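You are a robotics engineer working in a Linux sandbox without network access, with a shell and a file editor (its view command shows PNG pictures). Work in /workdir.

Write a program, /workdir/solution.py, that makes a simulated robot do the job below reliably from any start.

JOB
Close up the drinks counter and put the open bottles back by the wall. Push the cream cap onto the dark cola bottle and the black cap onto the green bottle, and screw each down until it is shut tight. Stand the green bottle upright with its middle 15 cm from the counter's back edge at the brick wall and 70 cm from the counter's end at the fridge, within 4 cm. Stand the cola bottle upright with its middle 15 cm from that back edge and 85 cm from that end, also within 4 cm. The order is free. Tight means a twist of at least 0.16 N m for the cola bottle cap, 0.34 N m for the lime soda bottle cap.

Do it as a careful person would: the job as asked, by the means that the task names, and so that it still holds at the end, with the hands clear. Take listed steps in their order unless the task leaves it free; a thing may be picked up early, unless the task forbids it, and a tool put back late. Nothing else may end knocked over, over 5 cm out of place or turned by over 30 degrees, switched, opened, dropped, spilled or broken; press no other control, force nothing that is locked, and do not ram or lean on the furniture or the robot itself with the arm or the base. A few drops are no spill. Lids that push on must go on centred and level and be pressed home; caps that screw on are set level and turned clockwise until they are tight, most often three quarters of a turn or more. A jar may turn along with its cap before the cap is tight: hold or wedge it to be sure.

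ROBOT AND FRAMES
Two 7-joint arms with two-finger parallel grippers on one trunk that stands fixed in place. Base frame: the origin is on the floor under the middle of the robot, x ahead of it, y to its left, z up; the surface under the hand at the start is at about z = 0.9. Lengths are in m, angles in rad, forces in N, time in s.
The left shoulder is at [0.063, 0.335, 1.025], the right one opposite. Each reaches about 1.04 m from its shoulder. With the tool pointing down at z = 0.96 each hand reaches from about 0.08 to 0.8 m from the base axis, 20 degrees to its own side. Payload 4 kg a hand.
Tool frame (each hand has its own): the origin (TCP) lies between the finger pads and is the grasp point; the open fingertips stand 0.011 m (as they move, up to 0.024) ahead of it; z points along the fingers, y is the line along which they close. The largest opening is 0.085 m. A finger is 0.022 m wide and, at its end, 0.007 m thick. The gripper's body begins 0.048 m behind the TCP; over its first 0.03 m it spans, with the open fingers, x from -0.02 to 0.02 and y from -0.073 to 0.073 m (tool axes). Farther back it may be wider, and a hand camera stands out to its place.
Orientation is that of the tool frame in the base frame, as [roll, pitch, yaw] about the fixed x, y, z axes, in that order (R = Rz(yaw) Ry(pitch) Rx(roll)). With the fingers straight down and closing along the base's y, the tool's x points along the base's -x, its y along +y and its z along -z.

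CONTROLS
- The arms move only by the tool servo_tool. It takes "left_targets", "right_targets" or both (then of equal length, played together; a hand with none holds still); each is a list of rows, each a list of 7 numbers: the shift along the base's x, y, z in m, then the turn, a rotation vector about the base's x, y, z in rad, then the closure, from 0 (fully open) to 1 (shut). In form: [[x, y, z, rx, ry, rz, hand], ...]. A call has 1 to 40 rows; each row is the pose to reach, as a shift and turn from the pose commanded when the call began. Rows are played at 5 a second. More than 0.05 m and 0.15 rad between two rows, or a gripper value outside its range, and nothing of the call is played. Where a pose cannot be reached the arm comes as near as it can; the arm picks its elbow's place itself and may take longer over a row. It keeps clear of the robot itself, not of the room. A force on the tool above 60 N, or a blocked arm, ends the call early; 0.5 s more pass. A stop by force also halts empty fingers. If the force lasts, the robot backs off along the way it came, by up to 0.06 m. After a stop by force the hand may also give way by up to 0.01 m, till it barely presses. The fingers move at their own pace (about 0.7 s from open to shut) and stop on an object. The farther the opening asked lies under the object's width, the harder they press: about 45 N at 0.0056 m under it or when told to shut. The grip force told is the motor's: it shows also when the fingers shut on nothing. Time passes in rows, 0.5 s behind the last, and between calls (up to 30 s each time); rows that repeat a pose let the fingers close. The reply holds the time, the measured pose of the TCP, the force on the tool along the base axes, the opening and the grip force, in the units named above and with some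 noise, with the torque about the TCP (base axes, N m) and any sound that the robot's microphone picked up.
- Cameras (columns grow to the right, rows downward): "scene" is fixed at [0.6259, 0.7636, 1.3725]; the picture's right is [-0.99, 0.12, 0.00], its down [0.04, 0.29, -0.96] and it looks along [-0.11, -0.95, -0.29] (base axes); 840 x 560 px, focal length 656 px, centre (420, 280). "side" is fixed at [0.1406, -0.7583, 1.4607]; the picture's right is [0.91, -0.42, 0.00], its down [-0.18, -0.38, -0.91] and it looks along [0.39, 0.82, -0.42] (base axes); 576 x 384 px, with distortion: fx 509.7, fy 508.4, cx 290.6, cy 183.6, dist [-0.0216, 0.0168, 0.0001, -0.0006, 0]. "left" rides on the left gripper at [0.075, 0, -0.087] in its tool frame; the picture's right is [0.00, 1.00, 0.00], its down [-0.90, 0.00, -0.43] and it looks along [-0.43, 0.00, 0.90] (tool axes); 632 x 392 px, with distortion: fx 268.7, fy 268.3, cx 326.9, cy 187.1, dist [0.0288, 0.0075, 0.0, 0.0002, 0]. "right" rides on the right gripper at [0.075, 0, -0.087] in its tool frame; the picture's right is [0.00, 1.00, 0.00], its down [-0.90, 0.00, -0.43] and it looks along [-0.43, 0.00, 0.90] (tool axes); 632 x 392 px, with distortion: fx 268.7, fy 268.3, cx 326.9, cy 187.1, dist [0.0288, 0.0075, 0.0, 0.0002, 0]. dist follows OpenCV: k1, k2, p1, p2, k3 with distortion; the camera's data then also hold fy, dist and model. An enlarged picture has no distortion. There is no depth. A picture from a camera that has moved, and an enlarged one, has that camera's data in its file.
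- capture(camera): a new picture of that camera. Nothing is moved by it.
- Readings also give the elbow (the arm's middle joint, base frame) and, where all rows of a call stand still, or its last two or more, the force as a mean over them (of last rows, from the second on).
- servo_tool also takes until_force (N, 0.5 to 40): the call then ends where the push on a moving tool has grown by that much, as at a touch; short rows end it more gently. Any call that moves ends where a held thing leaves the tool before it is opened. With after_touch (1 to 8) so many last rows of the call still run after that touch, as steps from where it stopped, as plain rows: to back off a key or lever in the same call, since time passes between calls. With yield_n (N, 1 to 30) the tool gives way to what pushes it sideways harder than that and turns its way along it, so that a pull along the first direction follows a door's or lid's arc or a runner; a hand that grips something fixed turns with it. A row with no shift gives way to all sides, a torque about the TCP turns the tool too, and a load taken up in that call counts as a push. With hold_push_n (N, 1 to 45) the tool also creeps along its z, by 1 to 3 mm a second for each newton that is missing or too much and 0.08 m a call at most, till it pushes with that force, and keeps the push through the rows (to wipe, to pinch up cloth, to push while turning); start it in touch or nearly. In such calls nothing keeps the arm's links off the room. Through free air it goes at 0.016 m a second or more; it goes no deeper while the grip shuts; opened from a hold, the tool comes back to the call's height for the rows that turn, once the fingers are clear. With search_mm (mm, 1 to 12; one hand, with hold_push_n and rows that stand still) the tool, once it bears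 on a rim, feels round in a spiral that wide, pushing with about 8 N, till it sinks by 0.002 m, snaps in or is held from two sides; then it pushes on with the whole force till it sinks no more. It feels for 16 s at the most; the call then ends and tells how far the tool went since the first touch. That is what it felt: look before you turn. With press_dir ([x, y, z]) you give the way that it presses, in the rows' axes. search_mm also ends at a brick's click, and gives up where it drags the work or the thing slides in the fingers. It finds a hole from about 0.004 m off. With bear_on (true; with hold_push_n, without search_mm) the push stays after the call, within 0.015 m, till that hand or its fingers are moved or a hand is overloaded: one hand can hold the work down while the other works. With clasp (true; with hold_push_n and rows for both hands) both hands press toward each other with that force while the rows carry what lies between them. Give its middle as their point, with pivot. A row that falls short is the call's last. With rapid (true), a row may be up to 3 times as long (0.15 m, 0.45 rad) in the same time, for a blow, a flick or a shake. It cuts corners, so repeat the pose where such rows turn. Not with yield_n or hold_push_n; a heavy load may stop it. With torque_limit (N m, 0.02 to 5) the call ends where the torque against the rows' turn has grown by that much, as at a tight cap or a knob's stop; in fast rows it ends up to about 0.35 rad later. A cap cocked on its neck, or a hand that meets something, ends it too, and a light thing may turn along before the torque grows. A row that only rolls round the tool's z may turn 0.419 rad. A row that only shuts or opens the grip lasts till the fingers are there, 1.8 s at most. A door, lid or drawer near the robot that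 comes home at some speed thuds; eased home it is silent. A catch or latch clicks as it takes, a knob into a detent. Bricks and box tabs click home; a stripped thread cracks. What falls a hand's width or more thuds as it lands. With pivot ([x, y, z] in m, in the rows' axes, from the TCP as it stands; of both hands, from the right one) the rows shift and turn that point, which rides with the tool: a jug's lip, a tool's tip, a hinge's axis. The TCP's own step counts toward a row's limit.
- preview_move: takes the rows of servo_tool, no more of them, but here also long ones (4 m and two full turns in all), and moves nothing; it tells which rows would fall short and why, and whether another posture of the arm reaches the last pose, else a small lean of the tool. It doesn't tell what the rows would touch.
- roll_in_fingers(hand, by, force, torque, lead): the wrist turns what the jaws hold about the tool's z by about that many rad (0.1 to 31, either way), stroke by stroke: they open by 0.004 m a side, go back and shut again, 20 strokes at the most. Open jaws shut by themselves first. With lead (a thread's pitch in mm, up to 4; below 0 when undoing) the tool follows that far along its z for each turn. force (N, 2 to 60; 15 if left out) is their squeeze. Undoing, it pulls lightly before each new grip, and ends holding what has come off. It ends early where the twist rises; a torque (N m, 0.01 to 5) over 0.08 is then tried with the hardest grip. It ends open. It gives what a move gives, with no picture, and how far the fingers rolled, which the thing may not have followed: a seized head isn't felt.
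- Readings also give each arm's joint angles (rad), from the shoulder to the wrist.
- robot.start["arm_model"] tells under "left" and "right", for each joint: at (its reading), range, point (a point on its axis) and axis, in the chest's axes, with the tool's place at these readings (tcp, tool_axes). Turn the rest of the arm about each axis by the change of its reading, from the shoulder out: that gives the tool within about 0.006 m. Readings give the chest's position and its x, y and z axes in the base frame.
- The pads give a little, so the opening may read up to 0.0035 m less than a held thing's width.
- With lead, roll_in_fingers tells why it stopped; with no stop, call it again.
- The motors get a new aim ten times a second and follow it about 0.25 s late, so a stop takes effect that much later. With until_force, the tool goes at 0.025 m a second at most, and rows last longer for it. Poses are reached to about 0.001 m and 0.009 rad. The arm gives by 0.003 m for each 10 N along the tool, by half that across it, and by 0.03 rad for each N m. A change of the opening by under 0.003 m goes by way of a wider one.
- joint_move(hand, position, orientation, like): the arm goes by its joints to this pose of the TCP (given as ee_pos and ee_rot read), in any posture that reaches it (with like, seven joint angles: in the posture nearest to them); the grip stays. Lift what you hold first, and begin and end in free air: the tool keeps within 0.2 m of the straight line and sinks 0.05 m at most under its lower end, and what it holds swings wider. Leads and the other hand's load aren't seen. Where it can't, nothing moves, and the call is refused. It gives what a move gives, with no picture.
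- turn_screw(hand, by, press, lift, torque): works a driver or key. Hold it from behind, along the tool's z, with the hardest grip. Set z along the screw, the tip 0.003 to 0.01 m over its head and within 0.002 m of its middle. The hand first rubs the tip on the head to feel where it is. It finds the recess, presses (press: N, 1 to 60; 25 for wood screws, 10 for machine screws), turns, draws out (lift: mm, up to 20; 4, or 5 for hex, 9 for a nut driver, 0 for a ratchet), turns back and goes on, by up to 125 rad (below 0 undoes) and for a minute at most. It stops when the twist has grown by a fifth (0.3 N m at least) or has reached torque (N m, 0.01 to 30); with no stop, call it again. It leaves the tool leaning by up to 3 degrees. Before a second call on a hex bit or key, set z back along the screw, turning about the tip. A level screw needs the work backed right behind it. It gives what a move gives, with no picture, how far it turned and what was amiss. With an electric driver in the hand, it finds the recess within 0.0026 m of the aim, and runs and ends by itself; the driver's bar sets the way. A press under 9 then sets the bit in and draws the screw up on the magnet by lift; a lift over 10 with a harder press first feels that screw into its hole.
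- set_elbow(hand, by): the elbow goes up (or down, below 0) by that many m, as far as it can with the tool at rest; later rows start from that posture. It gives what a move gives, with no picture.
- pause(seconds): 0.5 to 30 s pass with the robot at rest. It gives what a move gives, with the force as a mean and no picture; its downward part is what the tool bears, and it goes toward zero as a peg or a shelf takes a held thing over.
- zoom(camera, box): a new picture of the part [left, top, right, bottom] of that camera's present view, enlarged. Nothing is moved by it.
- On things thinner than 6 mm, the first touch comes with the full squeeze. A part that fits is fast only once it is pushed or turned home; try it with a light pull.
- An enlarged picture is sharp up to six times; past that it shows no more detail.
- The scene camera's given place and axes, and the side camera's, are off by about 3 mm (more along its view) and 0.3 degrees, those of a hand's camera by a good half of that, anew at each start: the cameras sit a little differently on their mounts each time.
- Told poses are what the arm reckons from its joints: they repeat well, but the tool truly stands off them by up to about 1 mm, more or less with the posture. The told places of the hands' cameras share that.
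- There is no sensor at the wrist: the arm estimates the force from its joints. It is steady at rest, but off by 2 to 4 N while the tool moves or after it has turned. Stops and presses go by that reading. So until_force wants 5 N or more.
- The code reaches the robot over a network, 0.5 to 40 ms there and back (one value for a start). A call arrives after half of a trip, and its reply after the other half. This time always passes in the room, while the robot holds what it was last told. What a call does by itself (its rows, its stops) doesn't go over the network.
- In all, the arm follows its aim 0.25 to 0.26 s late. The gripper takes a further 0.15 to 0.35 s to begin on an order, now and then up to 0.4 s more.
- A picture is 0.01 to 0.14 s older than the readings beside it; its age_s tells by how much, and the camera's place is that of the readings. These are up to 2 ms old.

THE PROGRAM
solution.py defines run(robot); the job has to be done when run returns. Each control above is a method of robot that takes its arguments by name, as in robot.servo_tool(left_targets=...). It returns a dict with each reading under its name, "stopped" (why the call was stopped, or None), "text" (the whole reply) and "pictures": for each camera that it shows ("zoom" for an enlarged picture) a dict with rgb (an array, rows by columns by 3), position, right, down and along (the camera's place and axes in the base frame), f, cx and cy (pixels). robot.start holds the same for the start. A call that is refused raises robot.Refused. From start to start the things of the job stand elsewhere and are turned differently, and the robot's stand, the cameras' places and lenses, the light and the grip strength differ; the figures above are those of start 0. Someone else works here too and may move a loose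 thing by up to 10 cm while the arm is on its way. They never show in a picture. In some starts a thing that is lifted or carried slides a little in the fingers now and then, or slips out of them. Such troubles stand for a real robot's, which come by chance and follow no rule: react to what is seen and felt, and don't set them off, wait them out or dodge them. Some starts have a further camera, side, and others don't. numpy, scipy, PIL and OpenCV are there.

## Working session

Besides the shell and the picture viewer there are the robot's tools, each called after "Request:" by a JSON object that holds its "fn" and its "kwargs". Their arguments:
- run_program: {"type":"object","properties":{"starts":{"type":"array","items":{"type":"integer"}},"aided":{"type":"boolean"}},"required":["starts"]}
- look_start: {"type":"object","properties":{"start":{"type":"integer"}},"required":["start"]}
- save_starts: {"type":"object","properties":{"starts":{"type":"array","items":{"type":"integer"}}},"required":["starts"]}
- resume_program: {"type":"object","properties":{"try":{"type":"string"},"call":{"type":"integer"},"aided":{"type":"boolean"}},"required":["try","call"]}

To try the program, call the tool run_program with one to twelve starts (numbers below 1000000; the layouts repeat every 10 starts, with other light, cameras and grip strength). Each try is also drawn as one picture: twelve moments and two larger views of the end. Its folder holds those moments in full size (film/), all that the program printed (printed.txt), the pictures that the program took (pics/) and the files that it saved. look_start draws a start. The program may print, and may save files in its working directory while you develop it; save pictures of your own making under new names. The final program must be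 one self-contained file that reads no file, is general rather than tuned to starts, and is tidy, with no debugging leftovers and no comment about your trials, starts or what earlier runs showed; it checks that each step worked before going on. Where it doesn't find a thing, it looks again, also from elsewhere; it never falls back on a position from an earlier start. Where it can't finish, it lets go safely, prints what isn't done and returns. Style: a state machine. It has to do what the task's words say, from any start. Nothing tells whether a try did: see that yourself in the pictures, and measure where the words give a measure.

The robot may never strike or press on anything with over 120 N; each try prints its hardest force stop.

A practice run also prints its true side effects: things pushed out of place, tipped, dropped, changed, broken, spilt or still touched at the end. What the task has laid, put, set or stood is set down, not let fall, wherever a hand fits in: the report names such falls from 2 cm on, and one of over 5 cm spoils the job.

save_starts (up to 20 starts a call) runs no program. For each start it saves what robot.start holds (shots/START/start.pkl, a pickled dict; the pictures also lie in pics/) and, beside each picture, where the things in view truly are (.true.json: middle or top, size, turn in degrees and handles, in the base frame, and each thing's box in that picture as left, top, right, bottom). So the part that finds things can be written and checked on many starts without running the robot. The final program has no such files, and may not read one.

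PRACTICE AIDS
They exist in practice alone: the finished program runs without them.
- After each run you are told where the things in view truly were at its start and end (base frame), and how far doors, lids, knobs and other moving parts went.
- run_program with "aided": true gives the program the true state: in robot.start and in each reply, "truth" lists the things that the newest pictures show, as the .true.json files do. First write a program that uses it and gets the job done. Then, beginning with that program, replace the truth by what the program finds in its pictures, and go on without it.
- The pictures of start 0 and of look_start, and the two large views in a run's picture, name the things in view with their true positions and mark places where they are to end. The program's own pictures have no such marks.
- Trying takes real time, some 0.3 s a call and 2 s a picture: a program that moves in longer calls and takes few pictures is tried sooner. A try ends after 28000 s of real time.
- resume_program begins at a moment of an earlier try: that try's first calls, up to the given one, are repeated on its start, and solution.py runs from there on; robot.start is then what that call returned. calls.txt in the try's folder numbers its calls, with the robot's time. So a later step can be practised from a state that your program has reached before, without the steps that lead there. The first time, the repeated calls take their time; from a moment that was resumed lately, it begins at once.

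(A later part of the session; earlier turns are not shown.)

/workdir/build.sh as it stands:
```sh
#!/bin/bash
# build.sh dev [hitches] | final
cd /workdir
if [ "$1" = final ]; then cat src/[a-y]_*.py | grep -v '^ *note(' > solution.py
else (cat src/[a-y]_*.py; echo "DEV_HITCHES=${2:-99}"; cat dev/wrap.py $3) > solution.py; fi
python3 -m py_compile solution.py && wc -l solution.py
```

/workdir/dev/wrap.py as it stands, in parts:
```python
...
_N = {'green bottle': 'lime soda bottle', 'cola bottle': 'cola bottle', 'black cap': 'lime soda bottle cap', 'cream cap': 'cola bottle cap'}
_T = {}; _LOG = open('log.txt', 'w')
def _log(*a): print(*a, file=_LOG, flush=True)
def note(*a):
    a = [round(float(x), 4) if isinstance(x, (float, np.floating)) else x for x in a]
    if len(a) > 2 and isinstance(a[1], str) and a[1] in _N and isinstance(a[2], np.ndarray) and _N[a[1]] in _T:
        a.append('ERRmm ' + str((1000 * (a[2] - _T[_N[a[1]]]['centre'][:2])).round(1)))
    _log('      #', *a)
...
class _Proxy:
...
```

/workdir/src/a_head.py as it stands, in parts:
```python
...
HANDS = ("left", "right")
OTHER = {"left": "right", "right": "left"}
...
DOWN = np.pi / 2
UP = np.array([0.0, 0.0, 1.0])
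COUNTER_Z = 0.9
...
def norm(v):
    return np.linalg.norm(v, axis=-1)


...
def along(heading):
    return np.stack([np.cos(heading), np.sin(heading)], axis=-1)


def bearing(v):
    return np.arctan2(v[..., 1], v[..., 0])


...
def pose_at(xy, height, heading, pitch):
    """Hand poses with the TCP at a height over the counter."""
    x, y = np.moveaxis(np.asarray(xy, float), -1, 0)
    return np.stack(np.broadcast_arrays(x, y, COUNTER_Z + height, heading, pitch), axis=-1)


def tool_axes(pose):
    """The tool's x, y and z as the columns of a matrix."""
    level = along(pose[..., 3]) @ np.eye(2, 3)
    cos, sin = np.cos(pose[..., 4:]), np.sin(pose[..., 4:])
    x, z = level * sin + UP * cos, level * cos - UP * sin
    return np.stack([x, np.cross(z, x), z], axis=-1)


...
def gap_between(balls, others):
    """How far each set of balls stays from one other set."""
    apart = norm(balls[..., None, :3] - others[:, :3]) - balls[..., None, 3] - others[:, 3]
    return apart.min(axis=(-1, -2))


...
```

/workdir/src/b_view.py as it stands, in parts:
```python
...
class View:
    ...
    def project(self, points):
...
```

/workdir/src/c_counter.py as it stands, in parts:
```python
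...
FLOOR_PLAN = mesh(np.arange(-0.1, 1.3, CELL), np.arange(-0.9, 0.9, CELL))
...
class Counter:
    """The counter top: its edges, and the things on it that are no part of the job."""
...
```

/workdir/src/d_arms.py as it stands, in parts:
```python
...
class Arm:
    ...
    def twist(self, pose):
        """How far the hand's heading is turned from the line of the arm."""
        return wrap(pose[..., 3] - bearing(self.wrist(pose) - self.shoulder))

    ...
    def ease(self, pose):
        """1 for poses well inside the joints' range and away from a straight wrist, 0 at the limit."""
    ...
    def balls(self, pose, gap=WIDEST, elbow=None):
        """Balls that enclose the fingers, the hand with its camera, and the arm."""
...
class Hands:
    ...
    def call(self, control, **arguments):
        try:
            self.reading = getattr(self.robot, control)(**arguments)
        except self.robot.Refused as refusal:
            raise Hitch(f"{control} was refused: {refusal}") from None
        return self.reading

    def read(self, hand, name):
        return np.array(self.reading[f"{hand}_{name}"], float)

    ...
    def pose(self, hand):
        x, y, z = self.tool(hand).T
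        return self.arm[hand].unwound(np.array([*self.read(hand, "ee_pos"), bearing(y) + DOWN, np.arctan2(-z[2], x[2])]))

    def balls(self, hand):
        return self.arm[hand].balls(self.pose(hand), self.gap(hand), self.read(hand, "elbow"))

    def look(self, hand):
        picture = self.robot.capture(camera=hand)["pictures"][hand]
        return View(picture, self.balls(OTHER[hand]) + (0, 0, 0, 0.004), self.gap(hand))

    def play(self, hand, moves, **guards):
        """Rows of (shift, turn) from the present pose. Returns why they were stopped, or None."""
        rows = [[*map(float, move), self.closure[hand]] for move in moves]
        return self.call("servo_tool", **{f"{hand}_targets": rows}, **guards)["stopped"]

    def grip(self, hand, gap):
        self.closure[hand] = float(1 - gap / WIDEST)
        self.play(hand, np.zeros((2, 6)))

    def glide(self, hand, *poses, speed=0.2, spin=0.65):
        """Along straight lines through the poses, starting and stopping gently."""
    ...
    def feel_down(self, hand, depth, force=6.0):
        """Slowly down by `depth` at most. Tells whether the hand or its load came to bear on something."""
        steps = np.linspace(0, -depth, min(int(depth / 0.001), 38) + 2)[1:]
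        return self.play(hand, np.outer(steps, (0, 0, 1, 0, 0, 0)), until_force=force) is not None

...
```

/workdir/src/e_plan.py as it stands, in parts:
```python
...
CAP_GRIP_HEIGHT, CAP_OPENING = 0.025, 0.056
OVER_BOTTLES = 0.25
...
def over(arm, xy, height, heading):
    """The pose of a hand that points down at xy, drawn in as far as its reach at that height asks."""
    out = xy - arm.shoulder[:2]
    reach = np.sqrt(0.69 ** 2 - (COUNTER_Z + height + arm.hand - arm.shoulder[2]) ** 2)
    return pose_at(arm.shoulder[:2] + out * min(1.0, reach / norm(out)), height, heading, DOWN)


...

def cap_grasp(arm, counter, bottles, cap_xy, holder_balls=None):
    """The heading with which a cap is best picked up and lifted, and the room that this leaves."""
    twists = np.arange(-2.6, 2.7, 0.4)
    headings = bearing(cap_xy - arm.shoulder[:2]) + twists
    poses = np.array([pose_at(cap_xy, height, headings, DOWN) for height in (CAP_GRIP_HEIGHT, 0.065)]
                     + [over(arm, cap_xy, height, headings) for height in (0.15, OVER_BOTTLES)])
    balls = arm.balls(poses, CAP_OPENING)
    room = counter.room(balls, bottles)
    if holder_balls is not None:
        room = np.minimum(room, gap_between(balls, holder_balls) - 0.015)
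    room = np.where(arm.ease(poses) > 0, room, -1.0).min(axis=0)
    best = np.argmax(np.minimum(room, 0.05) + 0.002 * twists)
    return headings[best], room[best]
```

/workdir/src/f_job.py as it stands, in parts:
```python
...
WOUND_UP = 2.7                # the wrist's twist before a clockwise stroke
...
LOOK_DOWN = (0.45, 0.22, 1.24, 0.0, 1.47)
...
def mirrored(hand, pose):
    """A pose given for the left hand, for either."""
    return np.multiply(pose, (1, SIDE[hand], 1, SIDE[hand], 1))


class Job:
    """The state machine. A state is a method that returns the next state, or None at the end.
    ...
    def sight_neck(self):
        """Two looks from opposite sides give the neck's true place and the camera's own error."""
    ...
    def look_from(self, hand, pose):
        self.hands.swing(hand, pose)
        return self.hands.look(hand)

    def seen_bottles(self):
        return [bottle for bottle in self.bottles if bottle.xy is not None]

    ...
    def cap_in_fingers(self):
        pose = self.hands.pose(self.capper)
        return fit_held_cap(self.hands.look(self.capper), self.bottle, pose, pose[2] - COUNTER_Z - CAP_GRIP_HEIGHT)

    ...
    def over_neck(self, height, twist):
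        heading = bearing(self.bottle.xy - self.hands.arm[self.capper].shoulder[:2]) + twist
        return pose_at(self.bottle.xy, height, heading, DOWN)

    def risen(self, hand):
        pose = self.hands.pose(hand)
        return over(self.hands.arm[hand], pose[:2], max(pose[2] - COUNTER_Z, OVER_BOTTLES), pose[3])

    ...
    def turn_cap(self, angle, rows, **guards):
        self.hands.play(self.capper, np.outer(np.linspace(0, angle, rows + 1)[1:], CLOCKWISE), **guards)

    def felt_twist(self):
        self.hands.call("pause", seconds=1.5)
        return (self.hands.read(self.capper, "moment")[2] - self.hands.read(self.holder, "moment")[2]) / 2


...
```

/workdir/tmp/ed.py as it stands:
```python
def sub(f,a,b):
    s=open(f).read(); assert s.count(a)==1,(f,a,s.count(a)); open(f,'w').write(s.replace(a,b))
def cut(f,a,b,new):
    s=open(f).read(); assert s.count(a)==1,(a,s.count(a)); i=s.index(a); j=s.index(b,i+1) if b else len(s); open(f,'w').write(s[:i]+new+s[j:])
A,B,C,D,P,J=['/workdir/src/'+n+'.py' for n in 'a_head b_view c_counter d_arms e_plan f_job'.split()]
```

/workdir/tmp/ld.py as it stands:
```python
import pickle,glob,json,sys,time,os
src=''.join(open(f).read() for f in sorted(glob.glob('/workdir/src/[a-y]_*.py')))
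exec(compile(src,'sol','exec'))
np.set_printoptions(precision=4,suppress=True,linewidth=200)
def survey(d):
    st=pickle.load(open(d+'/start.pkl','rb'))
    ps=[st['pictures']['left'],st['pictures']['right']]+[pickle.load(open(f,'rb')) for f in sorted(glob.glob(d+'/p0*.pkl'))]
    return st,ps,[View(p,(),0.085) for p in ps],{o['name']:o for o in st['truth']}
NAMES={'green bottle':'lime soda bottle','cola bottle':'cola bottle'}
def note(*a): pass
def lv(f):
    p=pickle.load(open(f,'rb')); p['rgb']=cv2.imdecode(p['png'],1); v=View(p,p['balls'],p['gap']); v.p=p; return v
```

```bash
cd /workdir && grep -nE "^[0-9]+ \S+ (sight_neck/grip)" runs/013_start1[0-9]/log.txt | cut -c1-75; cat > dev/res.py <<'E'
def resumed(robot):
    job = Job(robot); H = job.hands
    h = min(HANDS, key=lambda k: H.pose(k)[2]); job.holder, job.capper = h, OTHER[h]; H.closure[h] = 1.0
    H.look(job.capper); H.look(h)
    for b in job.bottles:
        if _N[b.name] in _T: b.xy = np.array(_T[_N[b.name]]['centre'][:2])
        if _N[b.cap_name] in _T: b.cap_xy = np.array(_T[_N[b.cap_name]]['centre'][:2])
    job.bottle = min(job.seen_bottles(), key=lambda b: norm(b.xy - H.pose(h)[:2]))
    job.spot = H.pose(h)[[0, 1, 3]]; job.holds_bottle = True
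    wall = FLOOR_PLAN[..., 0] > 1.0
    job.counter = Counter(np.array([1.05, 0.0]), -0.8, 0.18, wall, wall)
    return job
E
cat > dev/cock.py <<'E'
def run(robot):
    robot = _Proxy(robot); job = resumed(robot); H = job.hands; hand = job.capper; b = job.bottle; arm = H.arm[hand]
    job.sight_neck()
    for tilt, opening in ((0.14, 0), (0.26, 0), (0.26, 1), (-0.42, 1)):
        _log('==== TILT', tilt, opening)
        b.cap_xy = np.array(_T[_N[b.cap_name]]['centre'][:2])
        heading, room = cap_grasp(arm, job.counter, job.seen_bottles(), b.cap_xy, H.balls(job.holder))
        def tilted(height):
            p = over(arm, b.cap_xy, height, heading); p[4] -= tilt
            p[:3] += -0.0175 * (tool_axes(p)[:, 2] + UP) + 0.002 * UP
            return p
        H.grip(hand, CAP_OPENING)
        H.glide(hand, job.risen(hand), over(arm, b.cap_xy, OVER_BOTTLES, heading), over(arm, b.cap_xy, 0.08, heading), tilted(0.06))
        H.glide(hand, tilted(CAP_GRIP_HEIGHT), speed=0.05); H.grip(hand, 0.0)
        H.glide(hand, tilted(0.06), over(arm, b.cap_xy, 0.08, heading), over(arm, b.cap_xy, OVER_BOTTLES, heading), job.over_neck(OVER_BOTTLES, WOUND_UP), speed=0.15)
        on_rim = b.height + CAP_GRIP_HEIGHT
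        H.glide(hand, job.over_neck(on_rim + 0.012, WOUND_UP), speed=0.08)
        note('held', job.cap_in_fingers())
        H.feel_down(hand, 0.03); note('sunk', COUNTER_Z + on_rim - H.pose(hand)[2])
        if H.pose(hand)[2] > COUNTER_Z + on_rim - 0.006:
            H.play(hand, np.zeros((10, 6)), hold_push_n=8, search_mm=4); note('searched', COUNTER_Z + on_rim - H.pose(hand)[2])
        if opening:
            H.grip(hand, 0.037); H.grip(hand, 0.0)
        t0 = job.felt_twist()
        for k in range(3):
            job.turn_cap(1.0, 10, hold_push_n=8, torque_limit=0.6); note('twist', job.felt_twist() - t0, arm.twist(H.pose(hand)))
        back = WOUND_UP + 0.1 - arm.twist(H.pose(hand))
        job.turn_cap(-back, 20)
        H.glide(hand, H.pose(hand) + (0, 0, 0.015, 0, 0), speed=0.02)
        H.glide(hand, job.risen(hand), *(over(arm, b.cap_xy, height, heading) for height in (OVER_BOTTLES, 0.045)))
        H.feel_down(hand, 0.025); H.grip(hand, CAP_OPENING); H.look(hand)
E
./build.sh dev 6 "dev/res.py dev/cock.py"
```

```text
runs/013_start10/log.txt:78:39 t=91.3 sight_neck/grip R [0.4503, -0.22, 1.2
runs/013_start10/log.txt:248:124 t=273.5 sight_neck/grip L [0.4495, 0.2198,
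runs/013_start11/log.txt:154:81 t=187.1 sight_neck/grip L [0.4498, 0.2201, 
runs/013_start11/log.txt:335:168 t=366.6 sight_neck/grip R [0.4498, -0.22, 
runs/013_start12/log.txt:78:39 t=94.7 sight_neck/grip R [0.4497, -0.2202, 1
runs/013_start12/log.txt:246:128 t=287.3 sight_neck/grip R [0.4498, -0.22, 
runs/013_start13/log.txt:81:40 t=93.1 sight_neck/grip L [0.4498, 0.22, 1.23
runs/013_start13/log.txt:253:125 t=269.5 sight_neck/grip R [0.4501, -0.2194
runs/013_start14/log.txt:79:40 t=97.2 sight_neck/grip L [0.4499, 0.2202, 1.
runs/013_start14/log.txt:248:125 t=276.5 sight_neck/grip R [0.4504, -0.2198
runs/013_start14/log.txt:421:215 t=495.7 sight_neck/grip L [0.4501, 0.2196,
runs/013_start15/log.txt:80:39 t=95.3 sight_neck/grip R [0.4504, -0.2199, 1
runs/013_start15/log.txt:246:124 t=274.8 sight_neck/grip L [0.4498, 0.2199,
runs/013_start16/log.txt:69:33 t=81.9 sight_neck/grip R [0.45, -0.2201, 1.2
runs/013_start16/log.txt:255:124 t=271.6 sight_neck/grip L [0.4501, 0.22, 1
runs/013_start16/log.txt:373:188 t=399.9 sight_neck/grip R [0.4498, -0.22, 
runs/013_start17/log.txt:77:39 t=89.6 sight_neck/grip R [0.4497, -0.2202, 1
runs/013_start17/log.txt:312:165 t=357.6 sight_neck/grip L [0.4501, 0.2196,
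runs/013_start18/log.txt:78:39 t=91.1 sight_neck/grip R [0.4498, -0.2202, 1
runs/013_start18/log.txt:253:126 t=277.7 sight_neck/grip L [0.4499, 0.2198,
runs/013_start19/log.txt:81:40 t=97.5 sight_neck/grip L [0.4499, 0.22, 1.23
runs/013_start19/log.txt:255:125 t=276.9 sight_neck/grip R [0.4498, -0.22, 
1412 solution.py
```

Request:
{"fn": "resume_program", "kwargs": {"try": "013_start19", "call": 39, "aided": true}}

```text
start 19: the program crashed; ended at 275 s after 73 calls; force stops 0; side effects: cola bottle is still touched; cola bottle/cap is still touched; picture: runs/021_start19/film.png
truly, at the start (base frame, m): cola bottle middle [0.518, 0.062, 0.987], turned -165.0 degrees; lime soda bottle middle [0.635, 0.037, 0.998], turned 14.0 degrees; counter top [0.61, 0.187, 0.9], turned -90.0 degrees; lime soda bottle cap middle [0.41, -0.195, 0.907], turned -90.0 degrees; cola bottle cap middle [0.41, 0.165, 0.907], turned -90.0 degrees; stirrer tub lid middle [0.579, -0.261, 0.904], turned -90.0 degrees
truly, at the end (base frame, m): cola bottle middle [0.478, -0.015, 0.988], turned -160.0 degrees; lime soda bottle middle [0.635, 0.037, 0.998], turned 14.0 degrees; counter top [0.61, 0.187, 0.9], turned -90.0 degrees; cola bottle cap middle [0.478, -0.015, 1.08], turned -62.0 degrees; lime soda bottle cap middle [0.41, -0.195, 0.907], turned -90.0 degrees; top wide unit drawer middle [0.561, -0.105, 0.776], slid to 0.0 (shut 0.0, open 0.685); stirrer tub lid middle [0.579, -0.261, 0.904], turned -90.0 degrees; second wide unit drawer middle [0.561, -0.105, 0.632], slid to 0.0 (shut 0.0, open 0.685); coffee stirrer middle [0.728, -0.322, 0.958], turned 84.0 degrees; coffee stirrer middle [0.741, -0.312, 0.959], turned 52.0 degrees; coffee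 stirrer middle [0.74, -0.315, 0.959], turned 58.0 degrees; coffee stirrer middle [0.718, -0.333, 0.958], turned 105.0 degrees; coffee stirrer middle [0.736, -0.323, 0.956], turned 93.0 degrees; coffee stirrer middle [0.725, -0.332, 0.956], turned 110.0 degrees; coffee stirrer middle [0.742, -0.32, 0.956], turned 45.0 degrees; coffee stirrer middle [0.746, -0.317, 0.957], turned 58.0 degrees
truly, parts that move: top wide unit drawer slides from 0 (shut) to 685 (open) mm: 0 at the start, 0 to 0 on the way, 0 at the end; second wide unit drawer slides from 0 (shut) to 685 (open) mm: 0 at the start, 0 to 0 on the way, 0 at the end
Traceback (most recent call last):
  File "solution.py", line 1410, in run
    H.glide(hand, H.pose(hand) + (0, 0, 0.015, 0, 0), speed=0.02)
    ~~~~~~~^^^^^^^^^^^^^^^^^^^^^^^^^^^^^^^^^^^^^^^^^^^^^^^^^^^^^^
  File "solution.py", line 700, in glide
    self._check_arrival(hand, way[-1])
    ~~~~~~~~~~~~~~~~~~~^^^^^^^^^^^^^^^
  File "solution.py", line 725, in _check_arrival
    raise Hitch(f"the {hand} hand fell short of its pose")
<run_path>.Hitch: the left hand fell short of its pose
```

```bash
cd /workdir && grep -E "T cola bottle cap|====|#|STOP|\||view|turn_cap" runs/021_start19/log.txt | sed 's/ el .*//; s/T cola bottle cap//; s/^ *//' | cut -c1-150
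```

```text
[0.41, 0.165, 0.907] yaw -90.0 tilt 0
view 1
view 2
view 3
# ring cola bottle [ 0.4776 -0.015 ] 2.2862 ERRmm [-0.4 -0. ]
view 4
# ring cola bottle [ 0.4778 -0.0148] 2.203 ERRmm [-0.2  0.2]
# neck cola bottle [ 0.4777 -0.0149] [0.     0.0001] ERRmm [-0.3  0.1]
==== TILT 0.14 0
[0.41, 0.165, 0.908] yaw -90.0 tilt 0
[0.478, -0.014, 1.13] yaw -98.0 tilt 7
[0.479, -0.015, 1.093] yaw -98.0 tilt 8
view 5
# held [-0.002 -0.    -0.004]
STOP stopped in row 19 (left hand): the force on the tool changed by as much as was asked; the commanded pose now lies on the row's line, as far along
[0.478, -0.014, 1.076] yaw -98.0 tilt 8
# sunk 0.005
| the left tool went since the first touch: [0.0003, -0.0005, -0.0001]
[0.478, -0.015, 1.075] yaw -99.0 tilt 7
# searched 0.0054
20 t=148.7 turn_cap L [0.4782, -0.0147, 1.0945] F[-1.3, 1.0, 7.8] M[0.1, 0.09, -0.23] gap 0.0312 38.8N
[0.479, -0.015, 1.075] yaw -155.0 tilt 7
# twist -0.045 1.7039
22 t=153.2 turn_cap L [0.4783, -0.015, 1.0945] F[-1.4, 1.0, 7.4] M[0.03, -0.2, -0.12] gap 0.0312 38.2N
[0.479, -0.015, 1.075] yaw 148.0 tilt 6
[0.479, -0.015, 1.075] yaw 147.0 tilt 6
# twist -0.08 0.7034
24 t=157.8 turn_cap L [0.4782, -0.0151, 1.0945] F[-1.2, 1.6, 9.3] M[-0.35, -0.19, -0.1] gap 0.0312 39.0N
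[0.479, -0.016, 1.075] yaw 90.0 tilt 6
# twist 0.025 -0.2994
26 t=164.3 turn_cap L [0.4781, -0.0145, 1.0945] F[-2.4, 1.1, 10.3] M[0.14, 0.02, -0.12] gap 0.0312 38.8N
[0.478, -0.014, 1.075] yaw -92.0 tilt 7
[0.479, -0.015, 1.082] yaw -92.0 tilt 6
[0.41, 0.166, 0.926] yaw -90.0 tilt 6
STOP stopped in row 22 (left hand): the force on the tool changed by as much as was asked; the commanded pose now lies on the row's line, as far along
[0.41, 0.165, 0.909] yaw -90.0 tilt 6
[0.41, 0.166, 0.907] yaw -89.0 tilt 0
view 6
==== TILT 0.26 0
[0.41, 0.166, 0.908] yaw -89.0 tilt 1
[0.478, -0.015, 1.131] yaw -98.0 tilt 15
[0.478, -0.015, 1.094] yaw -98.0 tilt 15
view 7
# held [-0.0033  0.     -0.004 ]
STOP stopped in row 14 (left hand): the force on the tool changed by as much as was asked; the commanded pose now lies on the row's line, as far along
[0.479, -0.015, 1.086] yaw -98.0 tilt 15
# sunk -0.0048
STOP stopped in row 10 (left hand): it sank and bears again, or is held from two sides; the commanded pose is now the measured one
| the left tool went since the first touch: [-0.0004, 0.0014, -0.0094]
[0.478, -0.013, 1.076] yaw -98.0 tilt 14
# searched 0.0052
42 t=202.3 turn_cap L [0.4783, -0.0124, 1.095] F[0.6, 0.9, 7.9] M[-0.2, -0.19, -0.21] gap 0.0316 38.8N
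[0.479, -0.013, 1.076] yaw -156.0 tilt 14
[0.478, -0.013, 1.076] yaw -156.0 tilt 14
# twist 0.07 1.6937
44 t=206.8 turn_cap L [0.4793, -0.0134, 1.095] F[2.6, -2.1, 8.3] M[-0.1, -0.12, -0.08] gap 0.0316 38.9N
[0.48, -0.014, 1.076] yaw 147.0 tilt 14
[0.479, -0.014, 1.076] yaw 147.0 tilt 14
# twist 0.1 0.6936
46 t=211.4 turn_cap L [0.4788, -0.0149, 1.0949] F[2.0, -3.8, 6.9] M[-0.1, -0.02, 0.01] gap 0.0316 39.0N
[0.479, -0.015, 1.076] yaw 90.0 tilt 14
[0.479, -0.015, 1.076] yaw 90.0 tilt 13
# twist 0.11 -0.3116
48 t=217.9 turn_cap L [0.4776, -0.0126, 1.0949] F[-1.6, 0.2, 10.1] M[-0.04, -0.27, -0.1] gap 0.0316 38.4N
[0.478, -0.013, 1.076] yaw -92.0 tilt 15
[0.478, -0.013, 1.085] yaw -92.0 tilt 14
[0.41, 0.166, 0.926] yaw -89.0 tilt 15
STOP stopped in row 20 (left hand): the force on the tool changed by as much as was asked; the commanded pose now lies on the row's line, as far along
[0.411, 0.165, 0.911] yaw -89.0 tilt 15
[0.41, 0.166, 0.907] yaw -88.0 tilt 0
view 8
==== TILT 0.26 1
[0.41, 0.166, 0.908] yaw -88.0 tilt 0
[0.478, -0.015, 1.13] yaw -97.0 tilt 15
[0.478, -0.015, 1.094] yaw -97.0 tilt 15
view 9
# held [-0.003   0.0004 -0.004 ]
STOP stopped in row 14 (left hand): the force on the tool changed by as much as was asked; the commanded pose now lies on the row's line, as far along
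[0.478, -0.015, 1.086] yaw -97.0 tilt 15
# sunk -0.0055
STOP stopped in row 10 (left hand): it sank and bears again, or is held from two sides; the commanded pose is now the measured one
| the left tool went since the first touch: [-0.0012, 0.0011, -0.0093]
[0.477, -0.013, 1.077] yaw -97.0 tilt 15
# searched 0.0039
[0.478, -0.015, 1.074] yaw -71.0 tilt 0
66 t=257.6 turn_cap L [0.478, -0.0129, 1.0953] F[2.0, 0.2, 7.8] M[0.02, 0.09, -0.11] gap 0.0312 38.4N
[0.477, -0.015, 1.073] yaw -127.0 tilt 1
[0.478, -0.015, 1.073] yaw -127.0 tilt 0
# twist -0.125 1.6929
68 t=262.1 turn_cap L [0.4784, -0.014, 1.095] F[3.0, -1.1, 7.4] M[-0.27, -0.07, -0.34] gap 0.0312 38.6N
[0.477, -0.014, 1.073] yaw 177.0 tilt 0
# twist -0.185 0.7035
70 t=266.7 turn_cap L [0.4774, -0.0154, 1.0944] F[3.1, -2.4, 7.8] M[-0.37, 0.24, -0.23] gap 0.0312 38.4N
[0.477, -0.014, 1.072] yaw 120.0 tilt 1
# twist -0.16 -0.3029
72 t=273.2 turn_cap L [0.4771, -0.0131, 1.096] F[-2.5, 0.1, 13.2] M[0.1, -0.21, -0.14] gap 0.0316 39.0N
[0.479, -0.015, 1.074] yaw -62.0 tilt 1
[0.478, -0.015, 1.08] yaw -62.0 tilt 2
```

```bash
cd /workdir && cat > dev/drop.py <<'E'
def run(robot):
    robot = _Proxy(robot); job = resumed(robot); H = job.hands; hand = job.capper; b = job.bottle; arm = H.arm[hand]
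    home = b.cap_xy.copy()
    for k, (tilt, where) in enumerate(((0, None), (0.05, None), (0.1, None), (0.25, None), (0.0, 0.045), (0, 0.03), (0, 0.012))):
        _log('==== DROP', tilt, where)
        b.cap_xy = np.array(_T[_N[b.cap_name]]['centre'][:2])
        heading, room = cap_grasp(arm, job.counter, job.seen_bottles(), b.cap_xy, H.balls(job.holder))
        if room <= 0 or _T[_N[b.cap_name]]['tilt'] in range(20, 160): break
        H.grip(hand, CAP_OPENING)
        H.glide(hand, job.risen(hand), over(arm, b.cap_xy, OVER_BOTTLES, heading), over(arm, b.cap_xy, 0.05, heading))
        H.glide(hand, over(arm, b.cap_xy, CAP_GRIP_HEIGHT, heading), speed=0.05); H.grip(hand, 0.0)
        xy = home if where is None else b.xy + where * (home - b.xy) / norm(home - b.xy)
        H.glide(hand, over(arm, b.cap_xy, OVER_BOTTLES, heading), over(arm, xy, OVER_BOTTLES, heading) - (0, 0, 0, 0, tilt))
        H.grip(hand, CAP_OPENING); H.call('pause', seconds=3)
        job.look_from(hand, mirrored(hand, LOOK_DOWN))
E
./build.sh dev 6 "dev/res.py dev/drop.py"
```

```text
1396 solution.py
```

Request:
{"fn": "resume_program", "kwargs": {"try": "013_start19", "call": 39, "aided": true}}

```text
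start 19: the program ran to its end; ended at 170 s after 29 calls; force stops 0; side effects: cola bottle is still touched; cola bottle/cap was dropped, not set down; picture: runs/022_start19/film.png
truly, at the start (base frame, m): cola bottle middle [0.518, 0.062, 0.987], turned -165.0 degrees; lime soda bottle middle [0.635, 0.037, 0.998], turned 14.0 degrees; counter top [0.61, 0.187, 0.9], turned -90.0 degrees; lime soda bottle cap middle [0.41, -0.195, 0.907], turned -90.0 degrees; cola bottle cap middle [0.41, 0.165, 0.907], turned -90.0 degrees; stirrer tub lid middle [0.579, -0.261, 0.904], turned -90.0 degrees
truly, at the end (base frame, m): cola bottle middle [0.478, -0.015, 0.987], turned -162.0 degrees; lime soda bottle middle [0.635, 0.037, 0.998], turned 14.0 degrees; counter top [0.61, 0.187, 0.9], turned -90.0 degrees; cola bottle cap middle [0.409, 0.166, 0.916], turned -89.0 degrees; lime soda bottle cap middle [0.41, -0.195, 0.907], turned -90.0 degrees; top wide unit drawer middle [0.561, -0.105, 0.776], slid to 0.0 (shut 0.0, open 0.685); stirrer tub lid middle [0.579, -0.261, 0.904], turned -90.0 degrees; second wide unit drawer middle [0.561, -0.105, 0.632], slid to 0.0 (shut 0.0, open 0.685); coffee stirrer middle [0.728, -0.322, 0.958], turned 84.0 degrees; coffee stirrer middle [0.741, -0.312, 0.959], turned 52.0 degrees; coffee stirrer middle [0.74, -0.315, 0.959], turned 58.0 degrees; coffee stirrer middle [0.718, -0.333, 0.958], turned 105.0 degrees; coffee stirrer middle [0.736, -0.323, 0.956], turned 93.0 degrees; coffee stirrer middle [0.725, -0.332, 0.956], turned 110.0 degrees; coffee stirrer middle [0.742, -0.32, 0.956], turned 45.0 degrees; coffee stirrer middle [0.746, -0.317, 0.957], turned 58.0 degrees
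truly, parts that move: top wide unit drawer slides from 0 (shut) to 685 (open) mm: 0 at the start, 0 to 0 on the way, 0 at the end; second wide unit drawer slides from 0 (shut) to 685 (open) mm: 0 at the start, 0 to 0 on the way, 0 at the end
```

```bash
cd /workdir && grep -E "T cola bottle cap|====|#|STOP|\||view|turn_cap" runs/022_start19/log.txt | sed 's/ el .*//; s/T cola bottle cap//; s/^ *//' | cut -c1-150
```

```text
[0.41, 0.165, 0.907] yaw -90.0 tilt 0
view 1
view 2
==== DROP 0 None
[0.41, 0.165, 0.908] yaw -90.0 tilt 0
[0.41, 0.165, 1.132] yaw -90.0 tilt 0
| heard: thud
[0.41, 0.165, 0.907] yaw -87.0 tilt 0
view 3
==== DROP 0.05 None
[0.41, 0.165, 0.908] yaw -87.0 tilt 0
[0.411, 0.166, 1.133] yaw -86.0 tilt 3
| heard: thud
[0.368, 0.226, 0.907] yaw -79.0 tilt 0
view 4
==== DROP 0.1 None
[0.368, 0.226, 0.908] yaw -79.0 tilt 0
[0.409, 0.166, 1.132] yaw -79.0 tilt 6
| heard: thud
[0.409, 0.166, 0.916] yaw -89.0 tilt 90
view 5
==== DROP 0.25 None
```

```bash
cd /workdir && cp -r src src_013 && python3 - <<'E'
exec(open('/workdir/tmp/ed.py').read())
cut(P,'def cap_grasp(',None,'''def cap_grasp(arm, counter, bottles, cap_xy, holder_balls=None, pitch=DOWN, headings=None):
    """The heading with which the hand best comes down to a cap and pitches there, and the room that this leaves."""
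    if headings is None:
        headings = bearing(cap_xy - arm.shoulder[:2]) + np.arange(2.6, -2.7, -0.4)
    poses = np.array([pose_at(cap_xy, height, headings, dip) for height in (CAP_GRIP_HEIGHT, 0.065)
                      for dip in {DOWN, (DOWN + pitch) / 2, pitch}]
                     + [over(arm, cap_xy, height, headings) for height in (0.15, OVER_BOTTLES)])
    balls = arm.balls(poses, CAP_OPENING)
    room = counter.room(balls, bottles)
    if holder_balls is not None:
        room = np.minimum(room, gap_between(balls, holder_balls) - 0.015)
    room = np.minimum(room, 0.1 * arm.ease(poses)).min(axis=0)
    best = np.argmax(np.minimum(room, 0.05) - 0.0008 * np.arange(len(room)))
    return headings[best], room[best]

''')
E
cat > dev/flip.py <<'E'
def run(robot):
    robot = _Proxy(robot); job = resumed(robot); H = job.hands; hand = job.capper; b = job.bottle; arm = H.arm[hand]
    H.grip(hand, CAP_OPENING); top = None
    def grasp(pitch=DOWN, headings=None):
        r = cap_grasp(arm, job.counter, job.seen_bottles(), b.cap_xy, H.balls(job.holder), pitch, headings); note('grasp', pitch, *r); return r[0]
    for k in range(7):
        job.look_from(hand, mirrored(hand, LOOK_DOWN))
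        _log('==== ATT', k % 4, top)
        xy = b.cap_xy = np.array(_T[_N[b.cap_name]]['centre'][:2])
        heading = grasp()
        H.glide(hand, job.risen(hand), over(arm, xy, OVER_BOTTLES, heading))
        for height in (0.15, 0.0625, 0.042):
            H.glide(hand, over(arm, xy, height, heading)); H.look(hand)
        for d in (0.5, 1.0, 1.6) if k % 2 else (0.8,):
            H.glide(hand, over(arm, xy, 0.0625, heading - d * np.sign(arm.twist(over(arm, xy, 0.1, heading))))); H.look(hand)
        if k == 6: break
        pitch = DOWN if k % 2 else 2.15
        pick = grasp(pitch, np.array([top + np.pi * (k % 4 == 1)]) if k % 2 else None); put = grasp(0.6)
        H.glide(hand, job.risen(hand), over(arm, xy, OVER_BOTTLES, pick), pose_at(xy, 0.065, pick, DOWN), pose_at(xy, 0.055, pick, pitch))
        H.glide(hand, pose_at(xy, 0.027, pick, pitch), speed=0.05); H.grip(hand, 0.0)
        H.glide(hand, pose_at(xy, 0.055, pick, pitch), pose_at(xy, 0.065, pick, DOWN), pose_at(xy, 0.065, put, DOWN), pose_at(xy, 0.05, put, 0.6))
        H.glide(hand, pose_at(xy, 0.025, put, 0.6), speed=0.05); H.grip(hand, CAP_OPENING)
        H.glide(hand, pose_at(xy, 0.06, put, 0.6), pose_at(xy, 0.065, put, DOWN)); H.glide(hand, job.risen(hand))
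        top = put + np.pi * (k % 4 == 0)
E
./build.sh dev 6 "dev/res.py dev/flip.py"
```

```text
1406 solution.py
```

Request:
{"fn": "resume_program", "kwargs": {"try": "013_start19", "call": 39, "aided": true}}

```text
start 19: the program crashed; ended at 211 s after 61 calls; force stops 0; side effects: cola bottle is still touched; cola bottle/cap is still touched; picture: runs/023_start19/film.png
truly, at the start (base frame, m): cola bottle middle [0.518, 0.062, 0.987], turned -165.0 degrees; lime soda bottle middle [0.635, 0.037, 0.998], turned 14.0 degrees; counter top [0.61, 0.187, 0.9], turned -90.0 degrees; lime soda bottle cap middle [0.41, -0.195, 0.907], turned -90.0 degrees; cola bottle cap middle [0.41, 0.165, 0.907], turned -90.0 degrees; stirrer tub lid middle [0.579, -0.261, 0.904], turned -90.0 degrees
truly, at the end (base frame, m): cola bottle middle [0.478, -0.015, 0.987], turned -162.0 degrees; lime soda bottle middle [0.635, 0.037, 0.998], turned 14.0 degrees; counter top [0.61, 0.187, 0.9], turned -90.0 degrees; cola bottle cap middle [0.429, 0.116, 0.949], turned 166.0 degrees; top wide unit drawer middle [0.561, -0.105, 0.776], slid to 0.0 (shut 0.0, open 0.685); stirrer tub lid middle [0.579, -0.261, 0.904], turned -90.0 degrees; second wide unit drawer middle [0.561, -0.105, 0.632], slid to 0.0 (shut 0.0, open 0.685); mug middle [0.65, 0.4, 0.947], turned -110.0 degrees; coffee stirrer middle [0.728, -0.322, 0.958], turned 84.0 degrees; coffee stirrer middle [0.741, -0.312, 0.959], turned 52.0 degrees; coffee stirrer middle [0.74, -0.315, 0.959], turned 58.0 degrees; coffee stirrer middle [0.718, -0.333, 0.958], turned 105.0 degrees; coffee stirrer middle [0.736, -0.323, 0.956], turned 93.0 degrees; coffee stirrer middle [0.725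, -0.332, 0.956], turned 110.0 degrees; coffee stirrer middle [0.742, -0.32, 0.956], turned 45.0 degrees; coffee stirrer middle [0.746, -0.317, 0.957], turned 58.0 degrees
truly, parts that move: top wide unit drawer slides from 0 (shut) to 685 (open) mm: 0 at the start, 0 to 0 on the way, 0 at the end; second wide unit drawer slides from 0 (shut) to 685 (open) mm: 0 at the start, 0 to 0 on the way, 0 at the end
Traceback (most recent call last):
  File "solution.py", line 1403, in run
    H.glide(hand, pose_at(xy, 0.055, pick, pitch), pose_at(xy, 0.065, pick, DOWN), pose_at(xy, 0.065, put, DOWN), pose_at(xy, 0.05, put, 0.6))
    ~~~~~~~^^^^^^^^^^^^^^^^^^^^^^^^^^^^^^^^^^^^^^^^^^^^^^^^^^^^^^^^^^^^^^^^^^^^^^^^^^^^^^^^^^^^^^^^^^^^^^^^^^^^^^^^^^^^^^^^^^^^^^^^^^^^^^^^^^^
  File "solution.py", line 700, in glide
    self._check_arrival(hand, way[-1])
    ~~~~~~~~~~~~~~~~~~~^^^^^^^^^^^^^^^
  File "solution.py", line 725, in _check_arrival
    raise Hitch(f"the {hand} hand fell short of its pose")
<run_path>.Hitch: the left hand fell short of its pose
```

Request:
{"fn": "resume_program", "kwargs": {"try": "013_start17", "call": 38, "aided": true}}

```text
start 17: the program crashed; ended at 196 s after 63 calls; force stops 0; side effects: lime soda bottle is still touched; picture: runs/024_start17/film.png
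truly, at the start (base frame, m): cola bottle middle [0.394, -0.026, 0.987], turned -146.0 degrees; lime soda bottle middle [0.425, -0.207, 0.998], turned -78.0 degrees; counter top [0.61, 0.137, 0.9], turned -90.0 degrees; lime soda bottle cap middle [0.362, -0.21, 0.907], turned -90.0 degrees; cola bottle cap middle [0.362, 0.15, 0.907], turned -90.0 degrees; stirrer tub lid middle [0.579, -0.311, 0.904], turned -90.0 degrees
truly, at the end (base frame, m): cola bottle middle [0.394, -0.026, 0.987], turned -146.0 degrees; lime soda bottle middle [0.545, -0.187, 0.998], turned -64.0 degrees; counter top [0.61, 0.137, 0.9], turned -90.0 degrees; lime soda bottle cap middle [0.393, -0.151, 0.907], turned -160.0 degrees; stirrer tub lid middle [0.579, -0.311, 0.904], turned -90.0 degrees; top wide unit drawer middle [0.561, -0.155, 0.776], slid to 0.0 (shut 0.0, open 0.685); coffee stirrer middle [0.728, -0.372, 0.958], turned 84.0 degrees; coffee stirrer middle [0.718, -0.383, 0.958], turned 105.0 degrees; coffee stirrer middle [0.741, -0.362, 0.959], turned 52.0 degrees; coffee stirrer middle [0.74, -0.365, 0.959], turned 58.0 degrees; coffee stirrer middle [0.725, -0.382, 0.956], turned 110.0 degrees; coffee stirrer middle [0.715, -0.392, 0.958], turned 126.0 degrees; coffee stirrer middle [0.736, -0.373, 0.956], turned 93.0 degrees; coffee stirrer middle [0.742, -0.37, 0.956], turned 45.0 degrees; coffee stirrer middle [0.722, -0.389, 0.957], turned 133.0 degrees; coffee stirrer middle [0.731, -0.382, 0.955], turned 113.0 degrees
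truly, parts that move: kettle lid turns from 0 (shut) to 82 (open) degrees: -0 at the start, -0 to -0 on the way, -0 at the end; kettle switch turns from 0 (shut) to 14 (open) degrees: 0 at the start, 0 to 0 on the way, 0 at the end; top wide unit drawer slides from 0 (shut) to 685 (open) mm: 0 at the start, 0 to 0 on the way, 0 at the end
Traceback (most recent call last):
  File "solution.py", line 1403, in run
    H.glide(hand, pose_at(xy, 0.055, pick, pitch), pose_at(xy, 0.065, pick, DOWN), pose_at(xy, 0.065, put, DOWN), pose_at(xy, 0.05, put, 0.6))
    ~~~~~~~^^^^^^^^^^^^^^^^^^^^^^^^^^^^^^^^^^^^^^^^^^^^^^^^^^^^^^^^^^^^^^^^^^^^^^^^^^^^^^^^^^^^^^^^^^^^^^^^^^^^^^^^^^^^^^^^^^^^^^^^^^^^^^^^^^^
  File "solution.py", line 698, in glide
    raise Hitch(f"the {hand} hand was stopped: {stopped}")
<run_path>.Hitch: the right hand was stopped: stopped in row 26 (right hand): the held thing left the tool; the commanded pose is now the measured one
```

```bash
cd /workdir && for d in runs/023* runs/024*; do grep -E "T .* bottle cap|====|#|STOP|\||view|turn_cap" $d/log.txt | grep -v water | sed 's/ el .*//; s/T .* bottle cap//; s/^ *//; s/view //' | cut -c1-150 | tr '\n' ';' | sed 's/====/\n/g'; echo; done
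```

```text
[0.41, 0.165, 0.907] yaw -90.0 tilt 0;[0.41, -0.195, 0.907] yaw -90.0 tilt 0;1;2;3;
 ATT 0 None;# grasp 1.5708 2.1457 0.0531;4;5;6;7;# grasp 2.15 2.1457 0.0531;# grasp 0.6 -2.2543 0.0269;[0.41, 0.165, 0.908] yaw -90.0 tilt 0;[0.418, 0.159, 0.949] yaw 105.0 tilt 33;[0.398, 0.151, 0.95] yaw -37.0 tilt 89;[0.397, 0.15, 0.924] yaw -37.0 tilt 89;[0.424, 0.163, 0.907] yaw -133.0 tilt 180;8;
 ATT 1 0.8873067683124809;# grasp 1.5708 1.7566 0.0593;9;10;11;12;13;14;# grasp 1.5708 4.0289 0.0212;# grasp 0.6 -2.2434 0.0206;[0.425, 0.163, 0.908] yaw -133.0 tilt 180;[0.415, 0.151, 0.939] yaw -135.0 tilt 124;[0.414, 0.151, 0.917] yaw -134.0 tilt 124;[0.413, 0.128, 0.907] yaw -80.0 tilt 180;15;
 ATT 2 -2.2434314180452555;# grasp 1.5708 1.6672 0.0252;16;17;18;19;# grasp 2.15 1.6672 0.0252;# grasp 0.6 -0.7328 0.0;[0.413, 0.128, 0.908] yaw -80.0 tilt 180;| left hand out of reach, approached as far as the arm can: row 33 (row 33: joint 4 at its end (1 is at the shoulder); short by 0.003 m and 0.105 rad);[0.429, 0.116, 0.949] yaw 166.0 tilt 100;
[0.362, -0.21, 0.907] yaw -90.0 tilt 0;1;2;3;
 ATT 0 None;# grasp 1.5708 2.9915 0.0838;4;5;6;7;# grasp 2.15 2.5915 0.0736;# grasp 0.6 1.7915 0.0573;[0.362, -0.211, 0.908] yaw -90.0 tilt 0;[0.358, -0.19, 0.951] yaw -167.0 tilt 89;[0.357, -0.192, 0.924] yaw -167.0 tilt 89;[0.373, -0.213, 0.907] yaw -154.0 tilt 180;8;
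 ATT 1 4.933061605779325;# grasp 1.5708 2.9704 0.0802;9;10;11;12;13;14;# grasp 1.5708 8.0747 0.0505;# grasp 0.6 1.7704 0.0505;[0.373, -0.213, 0.908] yaw -154.0 tilt 180;[0.371, -0.198, 0.94] yaw -161.0 tilt 124;[0.368, -0.198, 0.917] yaw -161.0 tilt 124;[0.369, -0.19, 0.907] yaw -166.0 tilt 180;15;
 ATT 2 1.7704062772729978;# grasp 1.5708 3.0385 0.063;16;17;18;19;# grasp 2.15 2.6385 0.0539;# grasp 0.6 -0.5615 0.0492;[0.369, -0.191, 0.908] yaw -166.0 tilt 180;STOP stopped in row 26 (right hand): the held thing left the tool; the commanded pose is now the measured one;[0.393, -0.151, 0.907] yaw -160.0 tilt 0;
```

```bash
cd /workdir && cat > tmp/crop.py <<'E'
exec(open('/workdir/tmp/ld.py').read())
def crop(f,name,size=160):
    v=lv(f); c=np.array(v.p['truth'][name]['centre']); px=v.project(c); r=0.032*v.focal[0]/((c-v.position)@v.axes[2])
    M=np.array([[size/2/r,0,size/2-px[0]*size/2/r],[0,size/2/r,size/2-px[1]*size/2/r]])
    im=cv2.warpAffine(v.p['rgb'][...,::-1].copy(),M,(size,size),flags=cv2.INTER_CUBIC)
    return (255*(im/255.)**0.65).astype(np.uint8)
if __name__=='__main__':
    rows=[]
    for spec in sys.argv[1:]:
        d,n,ks=spec.split(':'); name={'c':'cola bottle cap','g':'lime soda bottle cap'}[n]
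        r=[crop(glob.glob(f'runs/{d}*/v{int(k):03d}*')[0],name) for k in ks.split(',')]
        rows.append(np.hstack(r+[r[0]*0]*(8-len(r))))
    cv2.imwrite('tmp/m.png',np.vstack(rows))
E
python3 tmp/crop.py 023:c:4,5,6,9,10,11,13,14 024:g:4,5,6,9,10,11,13,14 022:c:3,5
```

```text
(no output)
```

View /workdir/tmp/m.png

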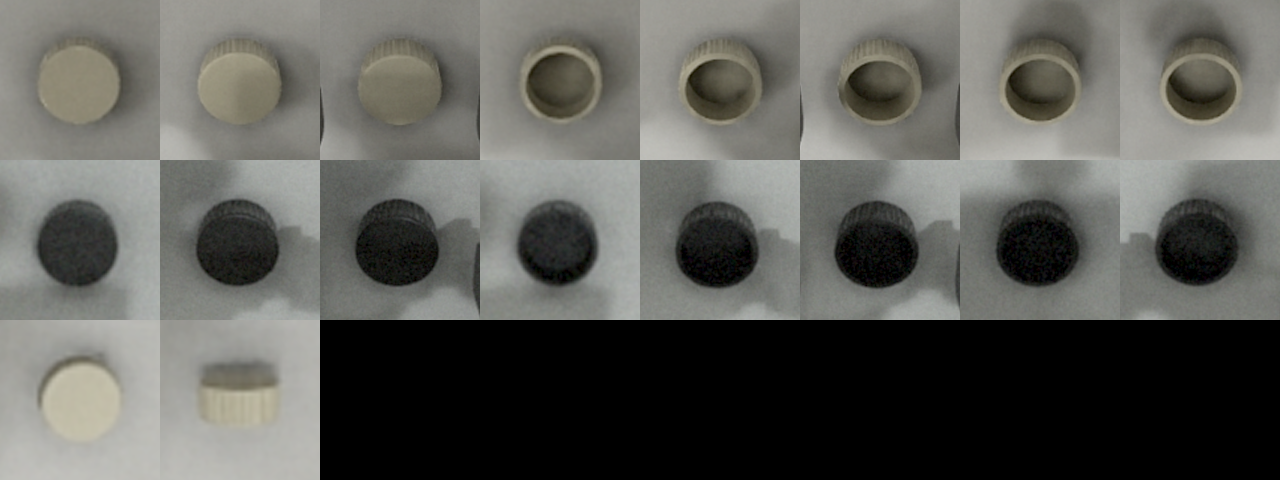

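```bash
cd /workdir && python3 - <<'E'
exec(open('/workdir/tmp/ed.py').read())
f='dev/flip.py'
sub(f,"        H.glide(hand, job.risen(hand), over(arm, xy, OVER_BOTTLES, pick)","        xy = xy + 0.007 * along(pick) * (pitch > 2)\n        H.glide(hand, job.risen(hand), over(arm, xy, OVER_BOTTLES, pick)")
sub(f,"H.glide(hand, pose_at(xy, 0.025, put, 0.6), speed=0.05);","H.glide(hand, pose_at(xy, 0.03, put, 0.6), speed=0.05); H.feel_down(hand, 0.01); note('down', H.pose(hand));")
sub(f,"    for k in range(7):","    for k in range(5):")
sub(f,"if k == 6","if k == 4")
E
./build.sh dev 6 "dev/res.py dev/flip.py"
```

```text
1407 solution.py
```

Request:
{"fn": "resume_program", "kwargs": {"try": "013_start19", "call": 39, "aided": true}}

```text
start 19: the program ran to its end; ended at 295 s after 104 calls; force stops 0; side effects: cola bottle is still touched; picture: runs/025_start19/film.png
truly, at the start (base frame, m): cola bottle middle [0.518, 0.062, 0.987], turned -165.0 degrees; lime soda bottle middle [0.635, 0.037, 0.998], turned 14.0 degrees; counter top [0.61, 0.187, 0.9], turned -90.0 degrees; lime soda bottle cap middle [0.41, -0.195, 0.907], turned -90.0 degrees; cola bottle cap middle [0.41, 0.165, 0.907], turned -90.0 degrees; stirrer tub lid middle [0.579, -0.261, 0.904], turned -90.0 degrees
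truly, at the end (base frame, m): cola bottle middle [0.478, -0.015, 0.987], turned -162.0 degrees; lime soda bottle middle [0.635, 0.037, 0.998], turned 14.0 degrees; counter top [0.61, 0.187, 0.9], turned -90.0 degrees; cola bottle cap middle [0.381, 0.143, 0.907], turned -82.0 degrees; top wide unit drawer middle [0.561, -0.105, 0.776], slid to 0.0 (shut 0.0, open 0.685); stirrer tub lid middle [0.579, -0.261, 0.904], turned -90.0 degrees; second wide unit drawer middle [0.561, -0.105, 0.632], slid to 0.0 (shut 0.0, open 0.685); mug middle [0.65, 0.4, 0.947], turned -110.0 degrees; coffee stirrer middle [0.728, -0.322, 0.958], turned 84.0 degrees; coffee stirrer middle [0.741, -0.312, 0.959], turned 52.0 degrees; coffee stirrer middle [0.74, -0.315, 0.959], turned 58.0 degrees; coffee stirrer middle [0.718, -0.333, 0.958], turned 105.0 degrees; coffee stirrer middle [0.736, -0.323, 0.956], turned 93.0 degrees; coffee stirrer middle [0.725, -0.332, 0.956], turned 110.0 degrees; coffee stirrer middle [0.742, -0.32, 0.956], turned 45.0 degrees; coffee stirrer middle [0.746, -0.317, 0.957], turned 58.0 degrees
truly, parts that move: top wide unit drawer slides from 0 (shut) to 685 (open) mm: 0 at the start, 0 to 0 on the way, 0 at the end; second wide unit drawer slides from 0 (shut) to 685 (open) mm: 0 at the start, 0 to 0 on the way, 0 at the end
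```

Request:
{"fn": "resume_program", "kwargs": {"try": "013_start17", "call": 38, "aided": true}}

```text
start 17: the program ran to its end; ended at 276 s after 108 calls; force stops 0; side effects: lime soda bottle is still touched; picture: runs/026_start17/film.png
truly, at the start (base frame, m): cola bottle middle [0.394, -0.026, 0.987], turned -146.0 degrees; lime soda bottle middle [0.425, -0.207, 0.998], turned -78.0 degrees; counter top [0.61, 0.137, 0.9], turned -90.0 degrees; lime soda bottle cap middle [0.362, -0.21, 0.907], turned -90.0 degrees; cola bottle cap middle [0.362, 0.15, 0.907], turned -90.0 degrees; stirrer tub lid middle [0.579, -0.311, 0.904], turned -90.0 degrees
truly, at the end (base frame, m): cola bottle middle [0.394, -0.026, 0.987], turned -146.0 degrees; lime soda bottle middle [0.545, -0.187, 0.998], turned -65.0 degrees; counter top [0.61, 0.137, 0.9], turned -90.0 degrees; lime soda bottle cap middle [0.369, -0.201, 0.907], turned -105.0 degrees; stirrer tub lid middle [0.579, -0.311, 0.904], turned -90.0 degrees; top wide unit drawer middle [0.561, -0.155, 0.776], slid to 0.0 (shut 0.0, open 0.685); coffee stirrer middle [0.728, -0.372, 0.958], turned 84.0 degrees; coffee stirrer middle [0.718, -0.383, 0.958], turned 105.0 degrees; coffee stirrer middle [0.741, -0.362, 0.959], turned 52.0 degrees; coffee stirrer middle [0.74, -0.365, 0.959], turned 58.0 degrees; coffee stirrer middle [0.725, -0.382, 0.956], turned 110.0 degrees; coffee stirrer middle [0.715, -0.392, 0.958], turned 126.0 degrees; coffee stirrer middle [0.736, -0.373, 0.956], turned 93.0 degrees; coffee stirrer middle [0.742, -0.37, 0.956], turned 45.0 degrees; coffee stirrer middle [0.722, -0.389, 0.957], turned 133.0 degrees; coffee stirrer middle [0.731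, -0.382, 0.955], turned 113.0 degrees
truly, parts that move: top wide unit drawer slides from 0 (shut) to 685 (open) mm: 0 at the start, 0 to 0 on the way, 0 at the end
```

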